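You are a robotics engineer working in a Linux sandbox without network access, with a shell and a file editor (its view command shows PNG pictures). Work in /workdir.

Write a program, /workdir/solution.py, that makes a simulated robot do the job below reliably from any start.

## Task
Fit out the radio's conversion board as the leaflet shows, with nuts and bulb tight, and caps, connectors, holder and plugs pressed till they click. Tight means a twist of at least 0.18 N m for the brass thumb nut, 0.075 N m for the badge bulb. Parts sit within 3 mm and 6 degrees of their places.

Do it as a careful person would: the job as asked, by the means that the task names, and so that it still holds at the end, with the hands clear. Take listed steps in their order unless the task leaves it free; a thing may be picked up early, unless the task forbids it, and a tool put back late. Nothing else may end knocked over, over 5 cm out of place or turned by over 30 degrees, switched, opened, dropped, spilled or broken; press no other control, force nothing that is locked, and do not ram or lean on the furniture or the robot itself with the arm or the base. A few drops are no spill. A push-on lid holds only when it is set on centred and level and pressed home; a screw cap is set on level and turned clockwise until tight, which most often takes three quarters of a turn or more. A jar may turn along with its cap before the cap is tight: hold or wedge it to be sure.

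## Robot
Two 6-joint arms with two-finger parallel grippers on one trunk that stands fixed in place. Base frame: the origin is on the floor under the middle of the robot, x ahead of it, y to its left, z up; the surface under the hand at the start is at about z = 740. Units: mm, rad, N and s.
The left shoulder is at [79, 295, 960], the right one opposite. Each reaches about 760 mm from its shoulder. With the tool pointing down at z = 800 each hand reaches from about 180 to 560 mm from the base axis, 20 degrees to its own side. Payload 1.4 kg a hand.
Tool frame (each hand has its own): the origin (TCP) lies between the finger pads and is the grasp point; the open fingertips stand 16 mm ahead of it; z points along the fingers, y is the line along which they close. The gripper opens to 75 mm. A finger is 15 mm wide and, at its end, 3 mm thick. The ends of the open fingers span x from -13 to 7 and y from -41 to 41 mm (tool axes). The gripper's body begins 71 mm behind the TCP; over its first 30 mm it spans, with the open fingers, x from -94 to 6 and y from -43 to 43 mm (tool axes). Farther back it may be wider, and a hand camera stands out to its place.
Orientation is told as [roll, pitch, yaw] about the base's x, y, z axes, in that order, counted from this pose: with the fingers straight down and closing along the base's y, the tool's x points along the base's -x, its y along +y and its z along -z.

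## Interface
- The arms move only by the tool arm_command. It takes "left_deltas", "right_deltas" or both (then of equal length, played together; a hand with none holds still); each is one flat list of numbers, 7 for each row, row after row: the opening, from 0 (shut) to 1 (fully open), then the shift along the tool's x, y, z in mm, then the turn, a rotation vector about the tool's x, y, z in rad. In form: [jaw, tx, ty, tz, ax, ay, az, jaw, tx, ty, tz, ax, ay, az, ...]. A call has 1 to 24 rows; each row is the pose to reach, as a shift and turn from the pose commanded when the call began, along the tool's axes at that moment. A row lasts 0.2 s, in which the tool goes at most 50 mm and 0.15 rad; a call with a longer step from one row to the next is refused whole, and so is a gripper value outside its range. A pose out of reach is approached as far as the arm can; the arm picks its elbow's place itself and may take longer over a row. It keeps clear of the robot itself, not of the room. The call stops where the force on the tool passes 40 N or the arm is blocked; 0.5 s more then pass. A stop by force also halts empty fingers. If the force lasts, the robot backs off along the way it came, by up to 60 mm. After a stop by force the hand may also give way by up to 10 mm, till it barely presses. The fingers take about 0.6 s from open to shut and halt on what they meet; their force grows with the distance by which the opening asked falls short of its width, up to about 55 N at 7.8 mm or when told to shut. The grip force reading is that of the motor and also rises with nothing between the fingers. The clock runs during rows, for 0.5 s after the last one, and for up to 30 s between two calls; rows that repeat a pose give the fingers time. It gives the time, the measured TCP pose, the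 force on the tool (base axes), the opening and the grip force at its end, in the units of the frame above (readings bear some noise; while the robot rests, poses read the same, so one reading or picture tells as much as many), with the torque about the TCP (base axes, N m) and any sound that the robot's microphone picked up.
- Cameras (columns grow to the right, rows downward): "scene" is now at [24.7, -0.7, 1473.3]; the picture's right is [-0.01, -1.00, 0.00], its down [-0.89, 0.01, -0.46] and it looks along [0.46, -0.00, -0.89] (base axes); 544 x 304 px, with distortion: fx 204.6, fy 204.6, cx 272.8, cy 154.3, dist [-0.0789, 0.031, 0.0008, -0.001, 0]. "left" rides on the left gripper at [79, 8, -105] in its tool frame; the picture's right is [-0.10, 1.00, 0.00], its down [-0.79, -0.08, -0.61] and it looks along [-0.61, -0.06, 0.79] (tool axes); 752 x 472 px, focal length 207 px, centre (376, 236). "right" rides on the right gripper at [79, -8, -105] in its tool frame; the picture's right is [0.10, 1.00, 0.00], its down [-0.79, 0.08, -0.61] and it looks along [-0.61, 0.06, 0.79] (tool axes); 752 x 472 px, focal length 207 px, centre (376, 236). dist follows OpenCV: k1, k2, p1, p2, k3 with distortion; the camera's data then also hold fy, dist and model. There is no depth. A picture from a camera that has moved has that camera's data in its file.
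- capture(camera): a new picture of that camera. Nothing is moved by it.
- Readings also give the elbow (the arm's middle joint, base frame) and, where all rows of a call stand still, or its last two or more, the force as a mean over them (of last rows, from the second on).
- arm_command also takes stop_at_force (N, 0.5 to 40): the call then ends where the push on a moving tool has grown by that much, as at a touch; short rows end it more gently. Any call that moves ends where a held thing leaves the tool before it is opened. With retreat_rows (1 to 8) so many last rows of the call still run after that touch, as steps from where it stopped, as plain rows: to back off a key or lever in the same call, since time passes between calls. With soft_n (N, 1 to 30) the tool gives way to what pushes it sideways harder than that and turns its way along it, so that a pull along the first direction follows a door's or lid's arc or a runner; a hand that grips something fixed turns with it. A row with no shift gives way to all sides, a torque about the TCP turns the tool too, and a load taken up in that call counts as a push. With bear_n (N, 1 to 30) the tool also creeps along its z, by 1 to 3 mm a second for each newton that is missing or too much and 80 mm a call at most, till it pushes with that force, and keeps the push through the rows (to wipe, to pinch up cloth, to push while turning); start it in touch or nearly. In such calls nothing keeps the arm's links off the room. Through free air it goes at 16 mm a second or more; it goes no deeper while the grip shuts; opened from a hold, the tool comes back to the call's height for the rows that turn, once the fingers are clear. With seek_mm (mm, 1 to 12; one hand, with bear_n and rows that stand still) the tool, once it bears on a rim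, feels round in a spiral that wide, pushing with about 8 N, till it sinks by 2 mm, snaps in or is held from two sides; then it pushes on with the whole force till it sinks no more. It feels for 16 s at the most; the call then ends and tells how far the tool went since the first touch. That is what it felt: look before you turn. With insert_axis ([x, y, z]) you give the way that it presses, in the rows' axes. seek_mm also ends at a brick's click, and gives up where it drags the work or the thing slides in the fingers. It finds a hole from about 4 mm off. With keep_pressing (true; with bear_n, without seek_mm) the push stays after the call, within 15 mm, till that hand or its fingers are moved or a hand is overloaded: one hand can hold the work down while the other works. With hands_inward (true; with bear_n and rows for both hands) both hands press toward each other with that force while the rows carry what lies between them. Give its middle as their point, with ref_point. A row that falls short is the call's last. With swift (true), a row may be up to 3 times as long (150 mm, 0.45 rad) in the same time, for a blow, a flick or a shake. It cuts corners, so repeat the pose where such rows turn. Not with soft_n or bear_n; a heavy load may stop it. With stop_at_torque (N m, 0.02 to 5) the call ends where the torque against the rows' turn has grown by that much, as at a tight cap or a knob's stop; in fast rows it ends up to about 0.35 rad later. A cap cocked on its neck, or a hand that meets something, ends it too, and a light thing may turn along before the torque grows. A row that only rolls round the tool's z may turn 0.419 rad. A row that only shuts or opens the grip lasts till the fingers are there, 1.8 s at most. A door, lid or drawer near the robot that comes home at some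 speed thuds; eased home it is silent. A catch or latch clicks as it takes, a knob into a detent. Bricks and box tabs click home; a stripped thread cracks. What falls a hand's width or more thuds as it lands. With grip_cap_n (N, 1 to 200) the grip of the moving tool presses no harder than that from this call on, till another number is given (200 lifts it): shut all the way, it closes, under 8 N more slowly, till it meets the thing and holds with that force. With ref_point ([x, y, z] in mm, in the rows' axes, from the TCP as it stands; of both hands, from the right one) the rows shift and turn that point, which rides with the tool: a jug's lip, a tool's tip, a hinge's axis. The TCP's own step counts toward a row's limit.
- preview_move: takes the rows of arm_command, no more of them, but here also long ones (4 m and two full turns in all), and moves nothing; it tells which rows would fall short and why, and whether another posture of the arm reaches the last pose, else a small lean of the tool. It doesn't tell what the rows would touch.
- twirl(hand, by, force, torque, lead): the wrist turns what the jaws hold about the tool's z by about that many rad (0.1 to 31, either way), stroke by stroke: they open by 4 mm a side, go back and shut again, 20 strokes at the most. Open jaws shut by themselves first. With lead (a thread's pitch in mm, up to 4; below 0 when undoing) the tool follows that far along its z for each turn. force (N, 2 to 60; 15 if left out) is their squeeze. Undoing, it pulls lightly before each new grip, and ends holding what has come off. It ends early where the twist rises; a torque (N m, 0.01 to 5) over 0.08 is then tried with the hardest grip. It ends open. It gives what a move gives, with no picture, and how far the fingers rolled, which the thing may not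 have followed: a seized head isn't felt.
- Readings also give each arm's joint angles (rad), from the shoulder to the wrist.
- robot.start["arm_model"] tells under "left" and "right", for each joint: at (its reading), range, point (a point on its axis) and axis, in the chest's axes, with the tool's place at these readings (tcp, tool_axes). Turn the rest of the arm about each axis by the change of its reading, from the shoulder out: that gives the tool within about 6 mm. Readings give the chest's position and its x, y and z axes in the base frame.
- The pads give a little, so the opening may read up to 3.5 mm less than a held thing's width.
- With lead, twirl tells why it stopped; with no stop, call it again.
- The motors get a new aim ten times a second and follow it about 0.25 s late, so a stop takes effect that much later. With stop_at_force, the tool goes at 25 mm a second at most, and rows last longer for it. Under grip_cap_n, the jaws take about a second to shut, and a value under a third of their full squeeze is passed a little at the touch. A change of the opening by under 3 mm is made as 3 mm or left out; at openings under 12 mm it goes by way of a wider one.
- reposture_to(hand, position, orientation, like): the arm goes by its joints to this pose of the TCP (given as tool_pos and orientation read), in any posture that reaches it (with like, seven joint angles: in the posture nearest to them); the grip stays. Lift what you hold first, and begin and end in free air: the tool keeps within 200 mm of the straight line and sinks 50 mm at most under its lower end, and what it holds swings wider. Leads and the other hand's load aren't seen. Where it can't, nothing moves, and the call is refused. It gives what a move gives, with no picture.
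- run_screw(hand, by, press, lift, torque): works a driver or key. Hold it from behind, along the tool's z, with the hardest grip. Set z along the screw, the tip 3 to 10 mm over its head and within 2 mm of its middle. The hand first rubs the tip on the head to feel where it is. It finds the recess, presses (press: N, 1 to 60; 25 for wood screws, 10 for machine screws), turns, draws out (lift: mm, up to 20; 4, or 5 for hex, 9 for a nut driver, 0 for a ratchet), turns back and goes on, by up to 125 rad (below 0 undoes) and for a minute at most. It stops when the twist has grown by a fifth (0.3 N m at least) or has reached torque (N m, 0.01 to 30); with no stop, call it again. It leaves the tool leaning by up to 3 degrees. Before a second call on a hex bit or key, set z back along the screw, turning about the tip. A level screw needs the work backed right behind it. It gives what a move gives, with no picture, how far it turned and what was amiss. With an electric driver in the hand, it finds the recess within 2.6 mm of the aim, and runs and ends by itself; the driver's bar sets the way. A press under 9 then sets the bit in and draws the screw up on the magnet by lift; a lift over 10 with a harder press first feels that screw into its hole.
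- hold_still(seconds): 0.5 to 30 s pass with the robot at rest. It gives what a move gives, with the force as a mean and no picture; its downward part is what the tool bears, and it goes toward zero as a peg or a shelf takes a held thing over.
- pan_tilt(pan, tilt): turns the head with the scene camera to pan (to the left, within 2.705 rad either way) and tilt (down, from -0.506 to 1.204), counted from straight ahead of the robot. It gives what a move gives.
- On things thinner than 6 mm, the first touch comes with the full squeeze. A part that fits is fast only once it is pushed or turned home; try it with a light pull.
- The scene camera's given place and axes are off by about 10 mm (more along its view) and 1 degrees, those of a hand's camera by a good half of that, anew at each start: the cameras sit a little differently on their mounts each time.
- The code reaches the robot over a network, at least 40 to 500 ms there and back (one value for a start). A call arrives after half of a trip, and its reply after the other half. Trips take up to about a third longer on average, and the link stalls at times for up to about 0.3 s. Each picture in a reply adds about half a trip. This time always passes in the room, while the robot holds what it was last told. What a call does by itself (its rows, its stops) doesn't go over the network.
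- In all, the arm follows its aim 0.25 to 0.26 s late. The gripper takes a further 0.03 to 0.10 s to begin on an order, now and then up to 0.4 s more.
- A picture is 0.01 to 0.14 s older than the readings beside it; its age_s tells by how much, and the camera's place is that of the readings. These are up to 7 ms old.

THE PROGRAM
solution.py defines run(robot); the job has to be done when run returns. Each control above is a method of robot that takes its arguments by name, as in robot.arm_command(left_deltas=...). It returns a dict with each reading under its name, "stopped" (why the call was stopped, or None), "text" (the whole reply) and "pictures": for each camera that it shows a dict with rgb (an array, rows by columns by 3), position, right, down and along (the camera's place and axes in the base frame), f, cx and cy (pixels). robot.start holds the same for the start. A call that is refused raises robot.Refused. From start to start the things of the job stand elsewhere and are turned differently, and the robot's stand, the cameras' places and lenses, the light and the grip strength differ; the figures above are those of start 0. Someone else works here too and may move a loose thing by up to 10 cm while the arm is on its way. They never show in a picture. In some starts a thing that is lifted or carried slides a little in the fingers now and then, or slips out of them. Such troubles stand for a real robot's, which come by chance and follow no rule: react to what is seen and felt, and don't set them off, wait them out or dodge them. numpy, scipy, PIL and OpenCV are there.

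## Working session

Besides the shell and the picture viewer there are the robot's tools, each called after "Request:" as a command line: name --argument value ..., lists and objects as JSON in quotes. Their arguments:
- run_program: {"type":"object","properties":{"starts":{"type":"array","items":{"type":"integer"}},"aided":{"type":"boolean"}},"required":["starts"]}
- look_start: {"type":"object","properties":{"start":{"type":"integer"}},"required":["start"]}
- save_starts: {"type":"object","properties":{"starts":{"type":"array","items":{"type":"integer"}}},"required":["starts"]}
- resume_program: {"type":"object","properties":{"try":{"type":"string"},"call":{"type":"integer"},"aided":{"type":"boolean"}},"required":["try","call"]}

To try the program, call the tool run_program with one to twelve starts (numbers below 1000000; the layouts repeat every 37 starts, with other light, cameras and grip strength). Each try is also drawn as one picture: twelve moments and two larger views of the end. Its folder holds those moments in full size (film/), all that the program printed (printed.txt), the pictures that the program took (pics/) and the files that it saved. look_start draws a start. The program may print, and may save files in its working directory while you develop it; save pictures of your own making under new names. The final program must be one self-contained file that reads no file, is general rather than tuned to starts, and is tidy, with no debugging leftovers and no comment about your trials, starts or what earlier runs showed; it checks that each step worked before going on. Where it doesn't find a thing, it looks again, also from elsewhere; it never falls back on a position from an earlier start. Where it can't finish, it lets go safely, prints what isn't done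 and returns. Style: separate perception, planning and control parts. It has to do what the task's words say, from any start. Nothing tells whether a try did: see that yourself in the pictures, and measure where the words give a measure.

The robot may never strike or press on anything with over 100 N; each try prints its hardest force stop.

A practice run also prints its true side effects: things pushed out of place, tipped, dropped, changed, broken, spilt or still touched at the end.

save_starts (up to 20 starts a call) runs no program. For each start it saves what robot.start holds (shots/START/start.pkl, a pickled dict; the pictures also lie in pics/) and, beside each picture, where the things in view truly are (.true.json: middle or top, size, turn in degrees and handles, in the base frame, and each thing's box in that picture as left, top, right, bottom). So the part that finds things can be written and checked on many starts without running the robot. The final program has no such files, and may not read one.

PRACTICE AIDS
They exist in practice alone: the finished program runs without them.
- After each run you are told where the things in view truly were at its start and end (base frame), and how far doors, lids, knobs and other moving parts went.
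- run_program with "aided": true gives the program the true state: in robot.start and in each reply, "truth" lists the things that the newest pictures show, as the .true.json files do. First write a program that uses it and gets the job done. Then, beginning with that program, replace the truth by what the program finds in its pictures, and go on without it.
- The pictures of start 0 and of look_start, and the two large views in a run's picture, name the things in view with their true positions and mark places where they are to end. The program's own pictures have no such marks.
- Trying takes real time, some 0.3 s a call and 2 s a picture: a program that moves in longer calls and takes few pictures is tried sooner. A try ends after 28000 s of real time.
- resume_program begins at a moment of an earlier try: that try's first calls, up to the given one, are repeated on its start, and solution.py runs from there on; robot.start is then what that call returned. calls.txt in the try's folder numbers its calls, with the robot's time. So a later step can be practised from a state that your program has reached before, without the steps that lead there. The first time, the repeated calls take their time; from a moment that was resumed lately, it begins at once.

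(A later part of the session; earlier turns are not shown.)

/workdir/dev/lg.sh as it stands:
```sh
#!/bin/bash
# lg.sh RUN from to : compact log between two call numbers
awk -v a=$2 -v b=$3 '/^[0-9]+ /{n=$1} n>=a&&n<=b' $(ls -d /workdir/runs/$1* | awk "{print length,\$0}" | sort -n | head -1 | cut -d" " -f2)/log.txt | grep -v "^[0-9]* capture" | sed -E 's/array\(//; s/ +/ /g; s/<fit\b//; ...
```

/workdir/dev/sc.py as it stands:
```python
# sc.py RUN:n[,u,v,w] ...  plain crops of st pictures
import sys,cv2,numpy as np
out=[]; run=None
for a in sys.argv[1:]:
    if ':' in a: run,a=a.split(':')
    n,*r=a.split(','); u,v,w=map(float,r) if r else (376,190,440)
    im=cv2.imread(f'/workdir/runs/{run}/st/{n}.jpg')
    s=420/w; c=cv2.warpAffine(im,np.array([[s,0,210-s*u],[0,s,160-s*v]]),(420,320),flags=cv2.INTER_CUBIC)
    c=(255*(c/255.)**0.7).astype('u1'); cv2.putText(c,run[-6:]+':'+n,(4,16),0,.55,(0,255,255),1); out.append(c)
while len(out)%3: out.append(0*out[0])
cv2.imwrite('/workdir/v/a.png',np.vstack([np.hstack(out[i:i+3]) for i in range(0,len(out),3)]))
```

```bash
cd /workdir; dev/lg.sh 058_start282 572 600 170; dev/lg.sh 058_start282 712 735 170;  dev/lg.sh 058_start282 910 935 170; sed -n 1,200p src/b_models.py | grep -n -A14 "^NUT"
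```

```text
 fit board 952 0.89 5 [-0.3 -0.8 0.8 -0.1 0.1 -0. ]
 fit clamp bar 133 0.92 5 [-2.4 -0.4 2.1 0.1 0.9 -0.1]
 RESTS [0.48 -1.51 1.36 -0.81 0.1 -0.13] 
CHECKPOINT 572
STEP fit 13 thumb nut
573 1011s l travel<_look_at<observe 10 [345.1 171.6 785.6] F [-0.4 -0.6 2. ]  gap 74.9 0.0
 fit board 271 0.91 6 [-1.9 1.4 -1.9 0.2 0.3 -0. ]
 CORD False
 LEG thumb nut [316. 184. 748.] left yaw -89 tilt 35 -> yaw -16 tilt 35 final lean -0.00 width 26
575 1017s l travel<pick<fetch 16 [303.6 194.5 787.5] F [-0.1 -0.9 2.3]  gap 39.9 0.1
 fit board 416 0.85 3 [0.3 0.5 -1.5 -0. 0.2 -0. ]
 fit thumb nut 69 0.92 1 [0.1 -0.3 0. 0.8 0.1 0.7]
577 1019s l glide<pick<fetch 3 [303.3 193.5 773.6] F [-0.8 0.5 1.5]  gap 39.9 0.0
578 1020s l glide<pick<fetch 3 [302.2 193.7 757.3] F [-1. -1. 1.9]  gap 39.9 0.1
 fit board 388 0.81 2 [-0.5 -0.6 -0.8 -0.1 0. -0.1]
 fit thumb nut 74 0.81 3 [-0.1 2.1 1.2 0.3 0. 0.3]
580 1023s l settle<pick<fetch 4 [303.5 192.6 757.1] F [-0.9 0.8 1.5]  gap 39.9 0.0
581 1025s l close<pick<fetch 2 [303.5 192.8 757.3] F [-0.35 0. 1.84]  gap 24.9 35.9
582 1026s l glide<rise<pick 3 [304.2 194.2 782.2] F [0.6 -1.1 0.4]  gap 0.0 22.2 stopped in row 3 (left hand): the held thing left the tool; the commanded pose is now the
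 TROUBLE move stopped: stopped in row 3 (left hand): the held thing left the tool; the commanded pose is now the measured one
583 1028s l open<recover<do 1 [304. 194. 782.1] F [0.41 0.04 -0.04]  gap 19.9 0.1
584 1029s l glide<recover<do 3 [304. 193.4 801.9] F [0.9 0.4 -2.5]  gap 19.9 0.1
585 1032s l travel<_look_at<observe 10 [351.1 303.7 784.2] F [-0.2 0.3 1.2]  gap 74.7 0.0
 fit board 117 0.69 1 [-0.3 0.4 -0.5 0. 0.2 0.1]
 CORD False
 LEG thumb nut [354. 342. 748.] left yaw 75 tilt 35 -> yaw -16 tilt 35 final lean -0.00 width 26
587 1037s l travel<pick<fetch 13 [319. 319.8 829.1] F [1.2 -1.5 -0.6]  gap 39.7 0.1
588 1040s l travel<pick<fetch 12 [343.4 339.9 790. ] F [-2. 0.4 1.9]  gap 39.7 0.0
 fit thumb nut 69 0.93 0 [0.1 0.6 -0.4 -0.3 0. -0.1]
590 1042s l glide<pick<fetch 3 [346.4 340.5 774.9] F [-1.1 0.7 1.2]  gap 39.7 0.1
591 1043s l glide<pick<fetch 3 [344.8 340.3 759.5] F [0.3 -1.1 0.8]  gap 39.7 0.0
 fit thumb nut 74 0.85 2 [-0.3 -0.7 0.7 -0. 0.2 0.2]
593 1046s l close<pick<fetch 2 [344.3 340.9 759.1] F [-0.14 -0.25 -0.16]  gap 24.7 36.2
594 1047s l glide<rise<pick 3 [344.1 340.6 782. ] F [-0.3 -0.4 -3.4]  gap 24.7 36.5
 fit thumb nut 57 0.81 1 [0.2 1. 0.1 -0.6 -0.1 0. ]
596 1050s l travel<come_over 17 [377.2 322. 874.8] F [-0.8 1.1 -0.1]  gap 0.0 9.9 stopped in row 4 (left hand): the held thing left the tool; the commanded pose is now th
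 TROUBLE move stopped: stopped in row 4 (left hand): the held thing left the tool; the commanded pose is now the measured one
597 1051s l open<recover<do 1 [377.2 322. 874.8] F [-0.33 0.51 0.16]  gap 19.9 0.1
598 1052s l glide<recover<do 1 [377.2 322. 874.8] F [0.4 0.5 0.1]  gap 19.9 0.0
599 1056s l travel<_look_at<observe 16 [458.4 226.6 881.1] F [-4.4 1.8 -0.2]  gap 74.9 0.1
600 1061s l travel<_look_at<observe 16 [531.9 45.2 835.8] F [2.6 -1.5 1.2]  gap 74.9 0.0
712 1304s l glide<rise<screw 3 [606.5 95.6 839.5] F [-2.7 0.5 -1.9]  gap 36.3 0.1
 SCREWED False 4.37
CHECKPOINT 712
STEP fit 14 thumb nut
713 1307s l travel<_look_at<observe 11 [321.5 279.4 789.4] F [1.1 -0.9 2.5]  gap 75.0 0.2
 fit board 298 0.70 7 [0.3 4.5 -1.5 -0. 0.2 0.2]
715 1312s l travel<_look_at<observe 10 [302.3 306.7 785.4] F [-1. 0.1 1.9]  gap 75.0 0.1
 fit board 321 0.78 2 [-0.3 1. -0.5 0. 0. -0.1]
 CORD False
 LEG thumb nut [315. 343. 748.] left yaw -80 tilt 10 askew 48.75 lean -0.00 axis [0.98 -0.2 -0. ]
717 1315s l travel<pick<fetch 6 [299. 350.7 786.6] F [0.1 -0.3 1.3]  gap 49.0 0.0
 fit board 131 0.73 1 [-2.5 0.9 0.5 -0.4 0. -0.7]
 fit thumb nut 89 0.84 1 [0.1 -0.5 0.1 -0.2 0. 0.1]
719 1318s l glide<pick<fetch 3 [299.9 349.4 769.9] F [0. 1. 1.]  gap 49.0 0.1
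720 1319s l glide<pick<fetch 3 [300.1 349.3 755.7] F [-2.1 -1. 8.8]  gap 48.8 0.1
 fit board 141 0.73 1 [-0.2 0.8 -0.2 -0.2 0. 0. ]
 fit thumb nut 95 0.75 1 [-0.3 0.6 0.7 -0.2 0.4 0.9]
722 1321s l settle<pick<fetch 4 [299.6 349.8 755.8] F [-4. -2.3 5.2]  gap 48.8 0.0
723 1324s l close<pick<fetch 2 [303.5 350.3 755.9] F [-0.52 -0.53 3.67]  gap 24.3 36.9
724 1325s l glide<rise<pick 3 [303.6 349.9 779.3] F [0.6 0.2 -2.4]  gap 24.3 36.5
 fit thumb nut 79 0.71 1 [0.2 -0.3 -1.3 -0.6 3. -0.3]
726 1330s l travel<lay<fetch 16 [368.7 333.7 778.9] F [0.1 0.2 1. ]  gap 24.3 36.7
 fit board 426 0.76 1 [-0.3 0.8 -0.5 -0. 0.2 0. ]
 fit thumb nut 79 0.62 0 [-0.1 -0.1 0. 0. -0.4 -0.7]
 fit thumb nut 79 0.63 0 [-0.1 -0.1 0. 0.1 -0.5 -0.6]
 fit thumb nut 80 0.63 0 [-0.2 -0.1 0.1 0.9 -2. 0.6]
728 1332s l glide<lay<fetch 3 [367.1 337. 760.8] F [-2. -0.9 2.1]  gap 24.3 36.1
729 1334s l glide<lay<fetch 3 [366.9 336.4 756.3] F [-3.1 0.4 0.5]  gap 24.3 36.3
730 1335s l open<let_go<lay 1 [368.2 336.5 757. ] F [-2.53 -0.02 1.09]  gap 32.3 0.0
731 1337s l glide<withdraw<let_go 4 [366.4 336.8 788.1] F [3.1 -0.8 -2.5]  gap 32.3 0.0
 fit thumb nut 89 0.80 0 [0.4 -0. -0.5 -0.1 -0.6 0. ]
733 1340s l travel<_look_at<observe 10 [389.5 375.2 783.8] F [-0.7 -0.7 2.6]  gap 75.0 0.1
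 CORD False
 LEG thumb nut [378. 335. 748.] left yaw -35 tilt 10 askew 48.75 lean 0.00 axis [0.84 0.54 0. ]
 ROOM []
 LEG thumb nut [378. 335. 748.] left yaw -35 tilt 10 askew 48.75 lean 0.00 axis [0.84 0.54 0. ]
735 1347s l travel<pick<fetch 16 [363.5 337.9 785.1] F [-0.3 1.1 1.5]  gap 49.0 0.0
910 1626s l travel<pick<fetch 7 [370.9 329.9 784.4] F [-0.2 0.3 2. ]  gap 49.0 0.1
 fit thumb nut 89 0.82 1 [0.4 0.9 -1.2 0.4 0.2 -0. ]
912 1627s l glide<pick<fetch 2 [370.3 331.9 770.7] F [0.1 -0.8 1.8]  gap 49.0 0.1
913 1629s l glide<pick<fetch 3 [370.1 332.1 755.2] F [-3.2 -1.8 5.8]  gap 49.0 0.1
 fit thumb nut 94 0.70 0 [0.3 0.6 -0.6 0.4 0.1 -0. ]
915 1632s l close<pick<fetch 2 [369.1 331.5 755.2] F [0.62 -0.15 7.41]  gap 24.9 37.0
916 1633s l glide<rise<pick 3 [368.8 332.4 777.7] F [-0.7 0. -2.2]  gap 24.9 36.7
 fit thumb nut 82 0.66 0 [0.6 0.9 -0.2 1.4 0.3 0. ]
 fit thumb nut 82 0.66 0 [0.6 0.9 -0.2 1.4 0.3 0. ]
 fit thumb nut 82 0.66 0 [0.6 0.9 -0.2 1.5 0.2 0.1]
918 1636s l travel<lay<fetch 5 [368.7 331.6 786.4] F [-0.7 0.5 1. ]  gap 0.0 27.7 stopped in row 4 (left hand): the held thing left the tool; the commanded pose is now th
 TROUBLE move stopped: stopped in row 4 (left hand): the held thing left the tool; the commanded pose is now the measured one
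919 1637s l open<recover<do 1 [368.8 332. 786.6] F [0.13 0.09 -0.44]  gap 19.9 0.2
920 1638s l glide<recover<do 3 [367.8 332.8 802.3] F [-0.1 0.2 -3. ]  gap 19.9 0.0
921 1642s l travel<_look_at<observe 14 [344.7 381.2 790.6] F [-1.2 -0.5 2.7]  gap 74.5 0.1
923 1645s l travel<_look_at<observe 4 [330.3 401.4 781.1] F [0.9 -0.9 2.5]  gap 74.5 0.0
 CORD False
 LEG thumb nut [376. 335. 748.] left yaw -90 tilt -20 -> yaw 90 tilt -20 final lean -0.00 width 26
925 1650s l travel<pick<fetch 17 [301.7 356.2 814. ] F [-1. 0.7 0.3]  gap 39.5 0.1
926 1654s l travel<pick<fetch 16 [362.2 334.7 791.2] F [-1.3 0.9 0.8]  gap 39.5 0.0
 fit board 254 0.78 1 [-0.8 0.6 -0.4 -0. 0.2 -0.1]
 fit thumb nut 61 0.91 5 [0.5 1.3 -0.4 -0.2 0. 0.1]
928 1656s l glide<pick<fetch 2 [362.4 336.8 777.9] F [0.7 -0.6 1.2]  gap 39.5 0.1
929 1658s l glide<pick<fetch 3 [362.2 336.1 761.7] F [-2.6 1.3 2.3]  gap 39.5 0.0
 fit board 216 0.74 2 [-1.3 1.9 1. -0.2 0.2 -0.3]
 fit thumb nut 62 0.87 2 [0.1 0.7 0.8 -0.3 0.1 -0.1]
931 1660s l close<pick<fetch 2 [363. 336.8 761.6] F [-1.12 0.43 0.21]  gap 24.3 35.6
932 1662s l glide<rise<pick 3 [363.6 336.7 785.1] F [0.2 -0.7 -2.8]  gap 24.3 36.3
 fit thumb nut 51 0.85 0 [0.1 -0.8 -2.8 0. -0.2 0. ]
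934 1667s l travel<come_over 15 [421.2 217.6 856.3] F [-5.8 2. -1.1]  gap 24.3 36.8
935 1670s l travel<come_over 15 [545.2 94. 846.9] F [-4.4 1. 0.6]  gap 24.1 36.2
 at [1.2 1.3 28.3 -0.1 -0.8 -0. ]
```

```bash
cd /workdir; dev/lg.sh 058_start283 1053 1215 150 | grep -v "fit amplifier" | head -190
```

```text
 fit board 675 0.67 1 [0.3 0. 0.4 -0.1 -0.1 0. ]
 fit lever connector 194 0.81 1 [0.2 -0.3 -0.4 1.3 -0.1 -0.5]
 RESTS [0.07 0.22 -0.05 0.03 0.82 -0.3 ] 
CHECKPOINT 1053
STEP fit 18 lamp holder
1054 1698s r travel<_look_at<observe 5 [384.4 -95.5 790.4] F [1.1 0.5 1.4]  gap 74.5 0.0
 fit board 396 0.87 4 [0.9 -2.2 -0.9 -0. 0.1 -0.2]
1056 1702s r park<travel<_look_at 13 [272.2 -475.4 997.3] F [0.6 0.3 -0.8]  gap 74.5 0.1
1057 1707s l travel<_look_at<observe 21 [369.7 -87. 790.2] F [-2.9 3. 2.4]  gap 75.0 0.0
 fit board 442 0.79 3 [0.7 1.7 -0.3 0.2 0.1 0.3]
 LEG lamp holder [378. -10. 753.] right yaw 129 tilt -5 -> yaw -75 tilt -5 [401. -387. 753.] width 26
1059 1714s l park<travel<pick 21 [275.5 470.1 996.2] F [1.7 1.8 0.6]  gap 75.0 0.1
1060 1717s r travel<pick<fetch 13 [410.6 -297.3 907.7] F [-5.7 -0.8 -0.6]  gap 39.4 0.0
1061 1720s r travel<pick<fetch 13 [368.4 -26.4 787.7] F [-2.6 -2.9 1. ]  gap 39.4 0.2
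 fit board 161 0.82 4 [1.2 -2. -1. -0. 0.1 -0.2]
 fit lamp holder 108 0.67 1 [-0.2 -0.3 0.6 -0.2 -0.2 -0.4]
1063 1722s r glide<pick<fetch 3 [370.5 -29.4 771.4] F [-1.7 -1.9 2.3]  gap 39.4 0.1
1064 1723s r glide<pick<fetch 3 [370.6 -28.4 755.6] F [2.4 4.3 2.5]  gap 39.4 0.1
 fit lamp holder 119 0.50 1 [0. 0.2 0.3 0.1 0.1 -0.2]
1066 1724s r close<pick<fetch 2 [370.2 -29.5 755.3] F [-1.75 -1.66 1.61]  gap 24.8 58.4
1067 1726s r glide<rise<pick 3 [369. -29.3 777.5] F [-0.1 0.1 -1.9]  gap 24.8 58.1
 fit lamp holder 90 0.76 6 [-0.2 0.2 -1.1 -2.1 -1.7 0.1]
1069 1730s r travel<lay<fetch 16 [389.3 -223.2 801.6] F [-0.5 0.2 -0.5]  gap 24.8 57.8
1070 1734s r travel<lay<fetch 16 [381.5 -358.9 780.9] F [-2.6 0.7 1.6]  gap 24.8 57.8
 fit lamp holder 91 0.75 0 [0.1 -0.4 -0.8 0.3 0.1 0.1]
1072 1735s r glide<lay<fetch 3 [381.2 -357.9 763.4] F [1. 0.2 0. ]  gap 24.8 57.6
1073 1736s r glide<lay<fetch 3 [381.7 -357.8 758.9] F [-2.7 0.6 0.9]  gap 24.8 58.0
1074 1737s r open<let_go<lay 1 [382.2 -357.9 759.1] F [-3.13 0.9 1.13]  gap 33.8 0.0
1075 1739s r glide<withdraw<let_go 4 [383. -358.8 789.4] F [-2. 1.8 -0.9]  gap 33.8 0.1
 fit lamp holder 108 0.55 1 [-1.7 -1.2 0.6 -0.2 -0.1 -0.1]
1077 1741s r travel<_look_at<observe 5 [403.7 -442.6 789.4] F [0.4 0.5 0.9]  gap 75.0 0.1
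1079 1742s r travel<_look_at<observe 4 [402.1 -438.8 783.8] F [-2.3 0.5 1.3]  gap 75.0 0.1
 LEG lamp holder [394. -366. 753.] right yaw -75 tilt 50 -> yaw -91 tilt -40 final lean -0.00 width 26
1081 1745s r travel<pick<fetch 8 [379.4 -360.1 778. ] F [0. 0.1 2.2]  gap 40.0 0.1
 fit lamp holder 107 0.68 3 [-0.3 0.1 0.7 0. 0.1 -0.2]
1083 1747s r glide<pick<fetch 2 [378.2 -361.3 764. ] F [0. 1. 1.4]  gap 40.0 0.1
1084 1748s r glide<pick<fetch 3 [378.4 -361.2 749.5] F [-0.3 0.4 4.3]  gap 40.0 0.6
 fit lamp holder 100 0.58 1 [-0.5 0.4 0.3 -0.3 -0. 0.2]
1086 1749s r close<pick<fetch 2 [378.5 -361.3 749.6] F [-0.04 0.13 2.58]  gap 25.1 57.6
1087 1750s r glide<rise<pick 3 [378.7 -361.5 772.6] F [0.1 1.1 -2.7]  gap 25.1 58.3
 fit lamp holder 101 0.43 4 [-1. 3.5 1.8 -0.9 -0.2 0. ]
 fit lamp holder 100 0.26 7 [1.8 -6.4 -8.8 0.7 0.2 0.2]
 fit lamp holder 103 0.14 4 [1.3 -4.5 -8.6 -0. -0. -0.3]
1089 1755s r travel<come_over 17 [572.6 -161.2 859.3] F [-7.5 0.9 -0.4]  gap 25.1 58.6
 fit board 491 0.82 7 [-1.6 1.5 1.7 0.1 0. 0.1]
 fit lamp holder 96 0.65 1 [-0. 0.2 0.4 1. -0.1 0. ]
 fit lamp holder 99 0.81 2 [-0.2 -0.3 1.2 0.4 0.1 0. ]
 SLID
1091 1757s r glide<come_over 4 [570.8 -156.2 816.5] F [-1.7 0.1 1.6]  gap 25.1 57.5
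 at [-1.4 -0.7 24.9 -0.3 0.3 -0. ]
 fit board 553 0.81 1 [0.6 -0.7 -0.1 -0. -0. -0.1]
 fit lamp holder 52 0.55 0 [-0. -0.1 0.8 -0. 0. -0. ]
 fit lamp holder 52 0.55 0 [-0. -0.1 0.8 -0.1 0. -0. ]
 fit lamp holder 49 0.74 1 [-0. 0.5 3.1 3.5 -0.1 0. ]
 SLID
 seen [1.2 -0.2 27.5 -0.3 -3.2 0. ] slid [3.4 -0.9 3.8] sd [0.2 2.4] 
1093 1759s r glide 5 [570.4 -155.3 804.8] F [-5.4 0.8 1.4]  gap 25.1 57.8
 at [0.7 0.1 15.8 0.1 -0.8 0. ]
 fit board 579 0.82 1 [-0.3 0.3 0.1 -0. -0. -0. ]
 fit lamp holder 48 0.71 0 [0. 0.5 0.3 1.4 0. -0. ]
 seen [1.5 -0.3 15.8 0.2 -2.2 -0. ] slid [4.4 -0.5 5.2] sd [0.2 2.3] 
1095 1761s r settle 5 [569.1 -155.1 802.5] F [3.1 -0.3 0.4]  gap 25.1 58.4
 at [0.8 1. 13.6 0.2 -0.3 0. ]
1096 1762s r settle 4 [571.1 -156.4 804.2] F [-6.5 0.3 0.5]  gap 25.1 57.9
 at [-0. -0.9 15.4 0.1 0. 0. ]
1097 1764s r glide 3 [570.9 -156.2 801.4] F [6. -1.6 4.9]  gap 25.1 57.9
 at [2.3 -0.1 12.8 -0. -1. -0. ]
1098 1765s r press 4 [570.6 -157.2 799. ] F [-2.73 -1.41 9.48]  gap 25.1 58.3
 at [1.1 0. 11.4 -0.2 -0.6 -0. ]
1099 1766s r press 4 [570.2 -157.2 798.4] F [0.1 -1.54 14.33]  gap 25.1 58.1
 at [1. 0.6 11.7 0.1 -0.5 0. ]
1100 1768s r press 4 [570.3 -158. 796.9] F [1.57 -1.78 17.8 ]  gap 25.1 57.8
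 at [0.3 0.3 11. -0.2 -0.5 0. ]
1101 1769s r press 4 [569.8 -157.8 796.1] F [-0.2 -1.28 22.12]  gap 25.1 58.0
 at [-0.3 0.8 11. 0.3 -0.2 0. ]
1102 1771s r press 4 [568.7 -158.1 794.1] F [-2.89 -0.93 25.11]  gap 25.1 58.9
 at [-0.6 2.1 9.5 0.7 -0.1 -0. ]
1103 1772s r press 4 [567.8 -158.6 791.2] F [-2.89 -0.53 27.56]  gap 25.1 58.3
 at [-0.9 3.1 7.1 0.7 0. -0. ]
1104 1774s r press 4 [566.6 -159.6 787.1] F [0.4 -0.44 29.01]  gap 25.1 57.7
 at [-2.4 4.2 3.3 0.7 0.6 -0. ]
1105 1776s r press 8 [570.6 -156.7 800.5] F [3.8 -1.1 5.5]  gap 25.1 58.1
 at [2.4 0.1 12.3 -0.5 -1.7 -0. ]
 fit board 584 0.82 4 [-1.3 1.3 -1.3 -0.1 0.2 0.2]
 fit lamp holder 50 0.65 2 [0. 0.4 0.8 0.3 0.1 0. ]
 fit lamp holder 50 0.65 0 [0. 0.6 0.4 0.7 0. 0. ]
 fit lamp holder 49 0.68 0 [0. 1. -0.1 1.6 0. 0. ]
 seen [1.5 -0.9 13. -0.6 -2.4 0. ] slid [4.6 0.2 5.8] sd [0.2 2.2] 
 MISSED [0.92 -0.02] next [0. 2.5]
1107 1778s r glide 4 [568.7 -152.8 804.1] F [3.5 -0.1 -3. ]  gap 25.1 57.9
 at [2.1 0.4 16.1 -0.1 0. -0. ]
1108 1779s r glide 3 [570.3 -154.1 804.2] F [-4.1 0.3 1.1]  gap 25.1 57.7
 at [1.9 -0.9 16.2 -0.1 0.2 -0. ]
 fit board 589 0.83 8 [1.5 -1.5 0.8 -0. -0.1 -0.2]
 fit lamp holder 48 0.69 1 [0. 0.3 0.9 0.4 0.1 0. ]
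 seen [4. 0.3 15.2 -0. -0.5 -0. ] slid [5.1 0.6 6.5] sd [0.2 2.2] 
1110 1781s r settle 4 [569.6 -155.9 801.6] F [-2.8 0.8 -0.1]  gap 25.1 58.3
 at [2.9 1. 12.8 0.1 -0.1 -0. ]
1111 1782s r settle 4 [569.3 -155.6 802.1] F [3.7 -1.2 -1.2]  gap 25.1 58.2
 at [2.9 1.3 13.3 0.2 -0.1 -0. ]
1112 1783s r settle 4 [571.2 -155.5 805.3] F [-1.7 -0.7 1.4]  gap 25.1 57.8
 at [2.9 -0.8 16.5 -0.1 -0.1 0. ]
1113 1785s r settle 4 [570.4 -155.9 803.5] F [1.6 -0.1 0.2]  gap 25.1 58.6
 at [2.9 0.2 14.7 -0. -0.1 -0. ]
1114 1786s r glide 3 [570.5 -155.7 799.4] F [-8.1 0.1 1.9]  gap 25.1 57.9
 at [3.2 0.1 10.6 -0.1 -0.3 0. ]
1115 1788s r press 4 [570.5 -155.3 795.2] F [-2.17 0.51 5.87]  gap 25.1 58.1
 at [3.5 0.1 6.8 -0.1 -0.4 0. ]
1116 1789s r press 4 [570.3 -155.6 793.4] F [-0.15 0.46 9.34]  gap 25.1 58.6
 at [2.4 0.1 5.7 -0. 0.1 -0. ]
1117 1790s r press 4 [570.1 -155.9 790.9] F [2.97 0.36 12.54]  gap 25.1 58.1
 at [2.1 0.4 3.8 0. 0.2 -0. ]
1118 1792s r press 4 [570. -156.5 790. ] F [-3.51 1.26 17.59]  gap 25.1 58.1
 at [1.7 0.6 3.8 0.3 0.4 -0. ]
1119 1793s r press 4 [569.6 -156.8 787.1] F [1.41 0.55 20.02]  gap 25.1 58.0
 at [0.5 0.8 1.5 0.2 0.8 -0. ]
1120 1795s r press 4 [568. -157.3 785.2] F [0.77 1.22 22.61]  gap 25.1 58.0
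 at [0.1 2.6 0. 0.6 1. -0. ]
1121 1796s r press 4 [567.7 -157.8 784. ] F [-2.17 0.79 26.64]  gap 25.1 57.8
 at [-0.4 3. -0.4 1. 1.2 -0. ]
1122 1798s r press 4 [566.3 -158.3 779.9] F [0.32 1.12 27.87]  gap 25.1 58.5
 at [-0.8 4.6 -4.3 1.2 1.3 -0. ]
1123 1800s r press 8 [570. -153.7 791.6] F [-6.5 0.5 3.5]  gap 25.1 58.2
 at [3.9 0.5 2.8 0.3 -0.5 -0. ]
 fit board 589 0.83 2 [-0.2 -0.7 -1. -0.1 0.1 -0.1]
 fit lamp holder 47 0.73 0 [-0. 0.2 0.9 0.8 -0. -0. ]
 seen [5.2 0.1 3.9 0.2 -1.3 0. ] slid [5.6 0.6 7.1] sd [0.2 2.2] 
 MISSED [-0.13 2.9 ] next [0. -2.5]
1125 1802s r glide 5 [566.6 -158.5 799.4] F [-5.6 4.8 -5.7]  gap 25.1 57.8
 at [1.1 4.1 11.3 1.1 -0.3 0. ]
1126 1803s r glide 2 [566.4 -158.7 798.3] F [4.2 3.2 -4.1]  gap 25.1 57.4
 at [0.9 4.3 10.2 1.1 -0.3 0. ]
 fit board 586 0.82 44 [-1.7 -2.5 4.9 -0.7 -0.1 -1.7]
 fit board 602 0.79 93 [-1.9 -2.8 5.1 -0.1 -0.2 -1.8]
 fit board 602 0.80 86 [-1.9 -2.8 5.1 -0.1 -0.2 -1.8]
 fit board 586 0.82 44 [-1.7 -2.5 4.9 -0.7 -0.1 -1.7]
 fit lamp holder 52 0.62 1 [-0. 0.4 -1.3 0.5 -0. -0. ]
 fit lamp holder 51 0.54 0 [-0. 0.4 -1.8 0.1 -0. -0. ]
 fit lamp holder 51 0.53 0 [-0. 0.3 -1.8 -0.3 0. 0. ]
 seen [0.6 3. 8.6 1. -0.9 0. ] slid [6. 1.2 7.9] sd [0.3 2.1] 
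1128 1806s r settle 5 [567.1 -159.9 802.4] F [-8.3 4.3 -3.7]  gap 25.1 57.9
 at [-1.1 2.7 13.2 0.9 -0.2 -0. ]
1129 1807s r settle 4 [567.2 -161. 803.6] F [-7.7 3.2 -4.2]  gap 25.1 58.6
 at [-2.5 2.4 14.5 0.6 0.3 0. ]
1130 1809s r settle 4 [567.3 -161.2 803.3] F [2.5 3.2 -3.2]  gap 25.1 58.2
 at [-2.8 2.3 14.2 0.5 0.4 -0. ]
1131 1810s r settle 4 [568.7 -162. 802.4] F [4.2 3.1 -5.2]  gap 25.1 58.1
 at [-3.2 0.8 13.4 -0. 0.2 -0. ]
1132 1812s r glide 3 [569.2 -162. 797.3] F [-1.6 1.8 -3. ]  gap 25.1 57.8
 at [-3.4 0.2 8.3 -0.1 0.3 -0. ]
1133 1813s r press 4 [569.6 -163.1 792.9] F [-5.28 2.34 1.09]  gap 25.1 57.8
 at [-4.5 -0.1 3.8 -0. 0.7 0. ]
1134 1814s r press 4 [569.5 -164. 791.7] F [5.27 1.57 5.57]  gap 25.1 58.5
 at [-5.5 -0.1 2.9 -0. 0.8 -0. ]
1135 1816s r press 4 [569.3 -164.3 790.7] F [4.09 1.29 9.87]  gap 25.1 58.0
 at [-6. 0.1 2.8 -0.1 0.9 -0. ]
1136 1817s r press 4 [568.9 -164.8 789.7] F [2.07 1.86 15.08]  gap 25.1 57.9
 at [-6.4 0.7 2.8 0.4 0.9 0. ]
1137 1819s r press 4 [568.8 -165. 788.6] F [1.72 1.97 18.71]  gap 25.1 57.6
 at [-7. 0.8 2.4 0.4 1.1 -0. ]
1138 1820s r press 4 [568.4 -165.1 787.1] F [-3.33 1.42 22.06]  gap 25.1 58.4
 at [-7.4 1.1 1.6 0.4 1.3 -0. ]
1139 1822s r press 4 [567.3 -165.8 785.1] F [-1.56 1.31 24.98]  gap 25.1 58.2
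 at [-7.7 2.4 0.1 0.5 1.3 -0. ]
1140 1823s r press 4 [566.6 -165.9 783.8] F [-0.61 1.63 28.2 ]  gap 25.1 57.8
 at [-8.1 3.2 -0.6 1. 1.5 0. ]
1141 1824s r press 4 [565.1 -166.5 779.1] F [-0.08 1.89 28.58]  gap 25.1 57.6
 at [-8.9 4.8 -5.3 1.2 1.8 -0. ]
1142 1827s r press 9 [569.5 -163.8 792.2] F [-8.4 1.5 2.3]  gap 25.1 57.5
 at [-4.4 0.4 3. 0.2 -0.6 0. ]
 fit board 608 0.37 7 [0.6 -6.4 0.1 -0.6 -0.4 -0.3]
 fit board 603 0.81 11 [0.7 -9.1 -0.3 -0.1 -0.1 -0.8]
 fit lamp holder 47 0.54 3 [-0. -0.2 -1. 0.4 -0. -0. ]
 fit lamp holder 48 0.73 2 [0. -0.5 1.5 0.9 0.1 -0. ]
 fit lamp holder 48 0.73 0 [0. -0.2 1.6 1.8 0.1 -0. ]
 SLID
 seen [5. 0.1 4.5 0.4 -1.4 -0. ] slid [6.3 0. 8.6] sd [0.2 2.2] 
 MISSED [-0.81 -3.21] next [-0.5 -0.5]
1144 1829s r glide 5 [569. -167.1 801.9] F [-2. 5.8 -6. ]  gap 25.1 58.1
 at [0.8 0.1 14.1 -0.1 -0.2 0. ]
1145 1830s r glide 2 [568.7 -166.9 800. ] F [4.9 2.8 -5.4]  gap 25.1 58.0
 at [0.4 0.3 12.2 -0.1 -0.1 0. ]
 fit board 607 0.80 31 [1. -3.7 5.9 -1. -0. -0.9]
 fit board 602 0.74 115 [0.7 -4. 6.1 -0.1 -0.3 -1.2]
 fit board 596 0.56 9 [-0.7 -4.5 1.8 0.1 -0. -1.8]
 fit board 607 0.80 31 [1. -3.7 5.9 -1. -0. -0.9]
 fit lamp holder 49 0.65 1 [0. 0.3 -2.4 1.3 -0.1 0. ]
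 fit lamp holder 48 0.49 0 [0. -0.1 -1.8 1. 0. 0. ]
 fit lamp holder 78 0.77 1 [0.1 1.3 -3.2 5. -0. 0. ]
 seen [1.4 0.1 10.2 -0.2 -1.3 -0. ] slid [6.7 1.1 9.8] sd [0.4 2.2] 
```

```bash
cd /workdir; dev/lg.sh 058_start283 1146 1260 130 | grep -v -E "fit amplifier|fit lamp|press 4|^ at " | head -110; cd dev; python sc.py 058_start283:1094,376,200,260 1106,376,200,260 1109,376,200,260 1124,376,200,260 1127,376,200,260 1143,376,200,260
```

```text
 fit board 607 0.80 31 [1. -3.7 5.9 -1. -0. -0.9]
 fit board 602 0.74 115 [0.7 -4. 6.1 -0.1 -0.3 -1.2]
 fit board 596 0.56 9 [-0.7 -4.5 1.8 0.1 -0. -1.8]
 fit board 607 0.80 31 [1. -3.7 5.9 -1. -0. -0.9]
 seen [1.4 0.1 10.2 -0.2 -1.3 -0. ] slid [6.7 1.1 9.8] sd [0.4 2.2] 
1147 1833s r settle 4 [568. -166.5 802.4] F [-2.4 1.9 -5.8]  gap 25.1 57.9
1148 1834s r glide 3 [567.9 -166.7 800. ] F [-10.8 3.2 -3.6]  gap 25.1 57.8
1159 1851s r press 9 [567.6 -168.4 792.2] F [-7.5 2.6 -0.4]  gap 25.1 58.1
 fit board 606 0.66 14 [0.5 -6.3 1. -0.7 -1.1 -0.4]
 SLID
 seen [5.6 1.4 0.4 1. -3.2 0. ] slid [8.5 2. 13.5] sd [0.2 0.3] 
 MISSED [-0.3 -0.54] next [0.5 -4. ]
1161 1853s r glide 5 [568.6 -174.9 808.2] F [9.2 3.7 -6.5]  gap 25.1 57.4
1162 1854s r glide 2 [568.4 -174.8 806.1] F [6.6 1.3 -5.3]  gap 25.1 57.8
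 fit board 608 0.36 72 [1.9 -7. 8.8 -1.4 -0.4 -1.7]
 fit board 601 0.48 175 [0.7 -10. 7.9 0.1 -0.5 -1.8]
 fit board 589 0.34 14 [0.4 -13.9 2.3 -0. -0.1 -2.3]
 fit board 608 0.36 72 [1.9 -7. 8.8 -1.4 -0.4 -1.7]
 seen [-2.2 0.3 11.6 -0.3 0.1 -0. ] slid [8.3 2.7 13.5] sd [0.5 0.8] 
1164 1857s r settle 4 [568.7 -175.1 810.9] F [-6.9 3.9 -3.5]  gap 25.1 57.2
1165 1858s r settle 3 [568.6 -175.1 809.3] F [-0.8 3.3 -3.4]  gap 25.1 58.2
1166 1859s r settle 4 [568.8 -175.6 808.5] F [-2.9 4.1 -2.9]  gap 25.1 58.0
1167 1861s r settle 4 [569.1 -176. 807.2] F [1.8 4.2 -4.3]  gap 25.1 58.0
1168 1862s r glide 3 [569.1 -177.1 798.4] F [7.5 0.8 -5.4]  gap 25.1 58.0
1178 1877s r press 8 [569.1 -178.6 792.4] F [-3.7 0.8 1. ]  gap 25.1 57.9
 fit board 599 0.33 15 [3.2 6.1 -1.8 -0.3 0.1 -0.7]
 fit board 617 0.32 13 [3.3 6.1 -1.7 -0.1 0.1 -0.8]
 fit board 570 0.83 6 [2.3 -12.8 -2. -0.1 0.1 -0.8]
 seen [6. 0.4 3.7 -0.4 1.2 -0. ] slid [8.5 1. 13.2] sd [0.2 0.3] 
 MISSED [-0.03 -2.59] next [0. 4.]
1180 1880s r glide 4 [570.8 -182.6 804.5] F [-5. 4.5 -5.1]  gap 25.1 58.1
1181 1881s r glide 3 [570.6 -181.9 802.3] F [-8.1 2.1 -3.2]  gap 25.1 58.3
 fit board 583 0.81 43 [2. -4.4 6.2 -1.4 0. -0.2]
 fit board 602 0.66 116 [1.5 -4.7 6.1 -0. -0.3 -0.5]
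 fit board 583 0.43 17 [0.3 -6.2 2.4 0. -0.1 -1.3]
 fit board 583 0.81 43 [2. -4.4 6.2 -1.4 0. -0.2]
 SLID
 seen [3.3 -1.4 11.7 -0.4 0.4 -0. ] slid [8.4 0.7 13.5] sd [0.3 0.6] 
1183 1883s r settle 4 [570.7 -182. 802.5] F [5.4 1.6 -5.2]  gap 25.1 58.0
1184 1885s r settle 4 [570.2 -181.6 803.9] F [-6.2 1.4 -3.8]  gap 25.1 57.7
1185 1886s r settle 4 [570.1 -181.3 804.2] F [2. 0.8 -2.8]  gap 25.1 57.6
1186 1888s r settle 4 [569.9 -180.4 802.3] F [8.3 -1. -4.7]  gap 25.1 58.6
1187 1889s r glide 3 [569.7 -180.4 797.5] F [-11.2 -0.4 -2.8]  gap 25.1 58.2
1197 1904s r press 8 [569.3 -180.1 793. ] F [-0.6 0.6 0. ]  gap 25.1 57.7
 fit board 607 0.84 20 [0.6 -4. 0. 0.1 -0.1 0.1]
 fit board 610 0.84 4 [0.5 -4.1 0. 0.1 -0.1 0.1]
 seen [5.4 0.4 3.3 0.2 0.9 0. ] slid [8.2 0.9 13.3] sd [0.2 0.4] 
 MISSED [1.14 2.66] next [0. 5.]
1199 1906s r glide 5 [570.5 -181.9 803. ] F [0.3 1.7 -6.3]  gap 25.1 57.8
 TROUBLE the lamp holder does not go in
1200 1908s r glide<rise<recover 4 [570. -179.1 818.6] F [0.1 1.3 -6.7]  gap 25.1 57.8
1201 1912s r travel<lay<recover 16 [388.2 -379.3 773.6] F [0.2 0.2 1.2]  gap 25.1 57.6
1203 1913s r glide<lay<recover 4 [386.7 -377.4 756.3] F [0.3 -0.6 2.5]  gap 25.1 58.5
1204 1915s r glide<lay<recover 3 [385.8 -378.5 752.1] F [-1. -0.9 2.4]  gap 25.1 58.1
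1205 1916s r open<let_go<lay 1 [386.2 -378.5 751.6] F [-1.84 -0.79 1.95]  gap 34.0 0.0
1206 1917s r glide<withdraw<let_go 4 [381.9 -367.8 777.2] F [2.1 -0.4 -2.2]  gap 34.0 0.1
1208 1918s r open<recover<do 1 [380.8 -368.8 777.6] F [2.01 0.6 -2.37]  gap 40.9 0.0
1209 1920s r glide<recover<do 3 [380.5 -368.6 794.9] F [-0.1 -0.8 -1.5]  gap 40.9 0.1
1210 1922s r travel<_look_at<observe 10 [409.4 -463.5 790.2] F [0.2 -0.2 1.7]  gap 75.0 0.0
1212 1924s r travel<_look_at<observe 5 [390.2 -457.4 785.7] F [0.5 -1.3 1. ]  gap 75.0 0.1
 LEG lamp holder [401. -384. 753.] right yaw -60 tilt 50 -> yaw -107 tilt -40 final lean -0.00 width 26
1214 1929s r travel<pick<fetch 10 [384.5 -375.1 775.5] F [0.2 0.1 1.9]  gap 40.0 0.0
1216 1930s r glide<pick<fetch 2 [385.3 -378.5 762. ] F [0. 0.8 1.7]  gap 40.0 0.0
1217 1931s r glide<pick<fetch 3 [385.3 -378.9 747.4] F [-2. 0.4 4.8]  gap 40.0 0.3
1219 1933s r close<pick<fetch 2 [385.2 -379.8 747.3] F [-1.52 0.55 4.6 ]  gap 25.1 58.2
1220 1934s r glide<rise<pick 3 [385.2 -380.6 771.9] F [-1.9 0.7 -1.1]  gap 25.1 57.8
1222 1939s r travel<come_over 19 [568.6 -185.6 855.5] F [-0.1 0. 0.1]  gap 25.1 57.9
 fit board 534 0.17 21 [4.2 3.7 -5.8 0.1 0.8 -2. ]
 fit board 544 0.18 11 [4.9 3.6 -0.6 -0. 0. -2. ]
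 fit board 421 0.79 3 [-8.9 -56.5 0.4 -0.1 0. -7.8]
 SLID
1224 1941s r travel<come_over 3 [549.5 -246.6 852.7] F [4.3 -1.1 -1.4]  gap 25.1 57.9
 fit board 514 0.80 4 [1. 1.1 0.7 0.1 -0.1 -0.1]
1226 1943s r glide<come_over 4 [548.6 -245.3 814.1] F [0.3 -0.2 0.9]  gap 25.1 58.0
 fit board 550 0.84 3 [-0.9 -0.2 -0.4 0. 0.1 -0. ]
 SLID
 seen [-0.7 -0.8 27.6 -0.1 -0.2 0. ] slid [2.2 -1.7 1.6] sd [0.2 0.6] 
1228 1945s r glide 4 [548.4 -243.2 802. ] F [-0.9 -0.7 1. ]  gap 25.1 58.0
 fit board 571 0.84 4 [0.1 -1. -0.2 0.1 0.1 -0.2]
 seen [1.3 0.2 16.3 -0.1 -0.3 0. ] slid [2.6 -2.2 1.8] sd [0.2 0.6] 
1230 1947s r settle 4 [547.9 -244.4 799.5] F [-3.1 1.1 1.2]  gap 25.1 57.7
1231 1948s r settle 4 [548.8 -244.2 801.2] F [-0.4 -0.2 -1.1]  gap 25.1 57.9
1232 1950s r settle 4 [548.7 -245.3 800.7] F [-1.4 0.8 1.7]  gap 25.1 57.8
1233 1951s r glide 3 [548.6 -243.6 796.6] F [-0.6 -0.8 4.8]  gap 25.1 57.8
1238 1958s r press 5 [548.5 -244.6 788.6] F [3.6 -1.6 1.8]  gap 25.1 57.8
1239 1959s r open<let_go 1 [547.8 -245.6 787.3] F [3.68 -0.85 -0.81]  gap 34.0 0.0
1240 1961s r glide<withdraw<let_go 4 [544.5 -255.4 812.4] F [2.3 -0.2 -2.7]  gap 34.0 0.0
 fit board 572 0.81 2 [0.8 -1.1 0.7 0.1 -0. -0.2]
 RESTS [0.37 -0.07 1.34 -0.18 0.55 -0. ] 
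CHECKPOINT 1241
STEP fit 19 bulb
1242 1964s r travel<_look_at<observe 10 [459.6 -438.9 792.5] F [0.5 0.8 1.2]  gap 75.0 0.1
 LEG bulb [511. -368. 751.] right yaw -45 tilt -0 -> yaw 75 tilt -0 [398. -522. 751.] width 22.4
1244 1968s r travel<pick<fetch 13 [503. -375.2 787.5] F [-7.3 2. 1.2]  gap 36.0 0.1
 fit board 131 0.94 2 [1.2 -0.7 0.2 0. -0.2 -0. ]
 fit bulb 99 0.97 3 [-0.3 0.9 -1.4 0.2 0.1 0.1]
1246 1970s r glide<pick<fetch 2 [505. -373.6 773.6] F [-0.4 -1.2 0.9]  gap 36.0 0.0
1247 1971s r glide<pick<fetch 3 [503.8 -373.5 757.6] F [-4. 1.4 1.5]  gap 36.0 0.0
 fit board 136 0.93 1 [-0.4 0.2 -0.1 0. 0. 0.1]
 fit bulb 106 0.94 3 [0.5 -0.5 -1.2 0.4 0.3 0.2]
1249 1973s r close<pick<fetch 2 [503.8 -374. 757.6] F [-0.83 -0.1 1.8 ]  gap 20.6 17.6
1250 1975s r glide<rise<pick 3 [503.4 -374.1 778. ] F [-2.4 0.9 -1.4]  gap 20.6 17.4
 fit bulb 82 0.64 0 [0.7 -0.6 -1.4 -0.1 -0.1 0. ]
 fit bulb 82 0.67 0 [0.6 -0.6 -1.3 -0. -0. 0.1]
 fit bulb 82 0.67 0 [0.6 -0.6 -1.3 -0.1 -0.1 0. ]
1252 1980s r travel<lay<fetch 20 [393.8 -485.2 775.1] F [-0.2 1.1 1. ]  gap 20.6 16.7
 fit bulb 82 0.87 2 [0.2 1.2 -2.2 -0.7 0.2 -0.2]
1254 1981s r glide<lay<fetch 3 [393.5 -486. 759. ] F [0.1 0.3 0. ]  gap 20.6 17.3
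1255 1982s r glide<lay<fetch 3 [394.5 -485.5 755.4] F [-2.6 0.8 1.4]  gap 20.6 17.0
1256 1983s r open<let_go<lay 1 [394.8 -485.5 754.1] F [-0.42 -0.04 0.82]  gap 28.6 0.0
```

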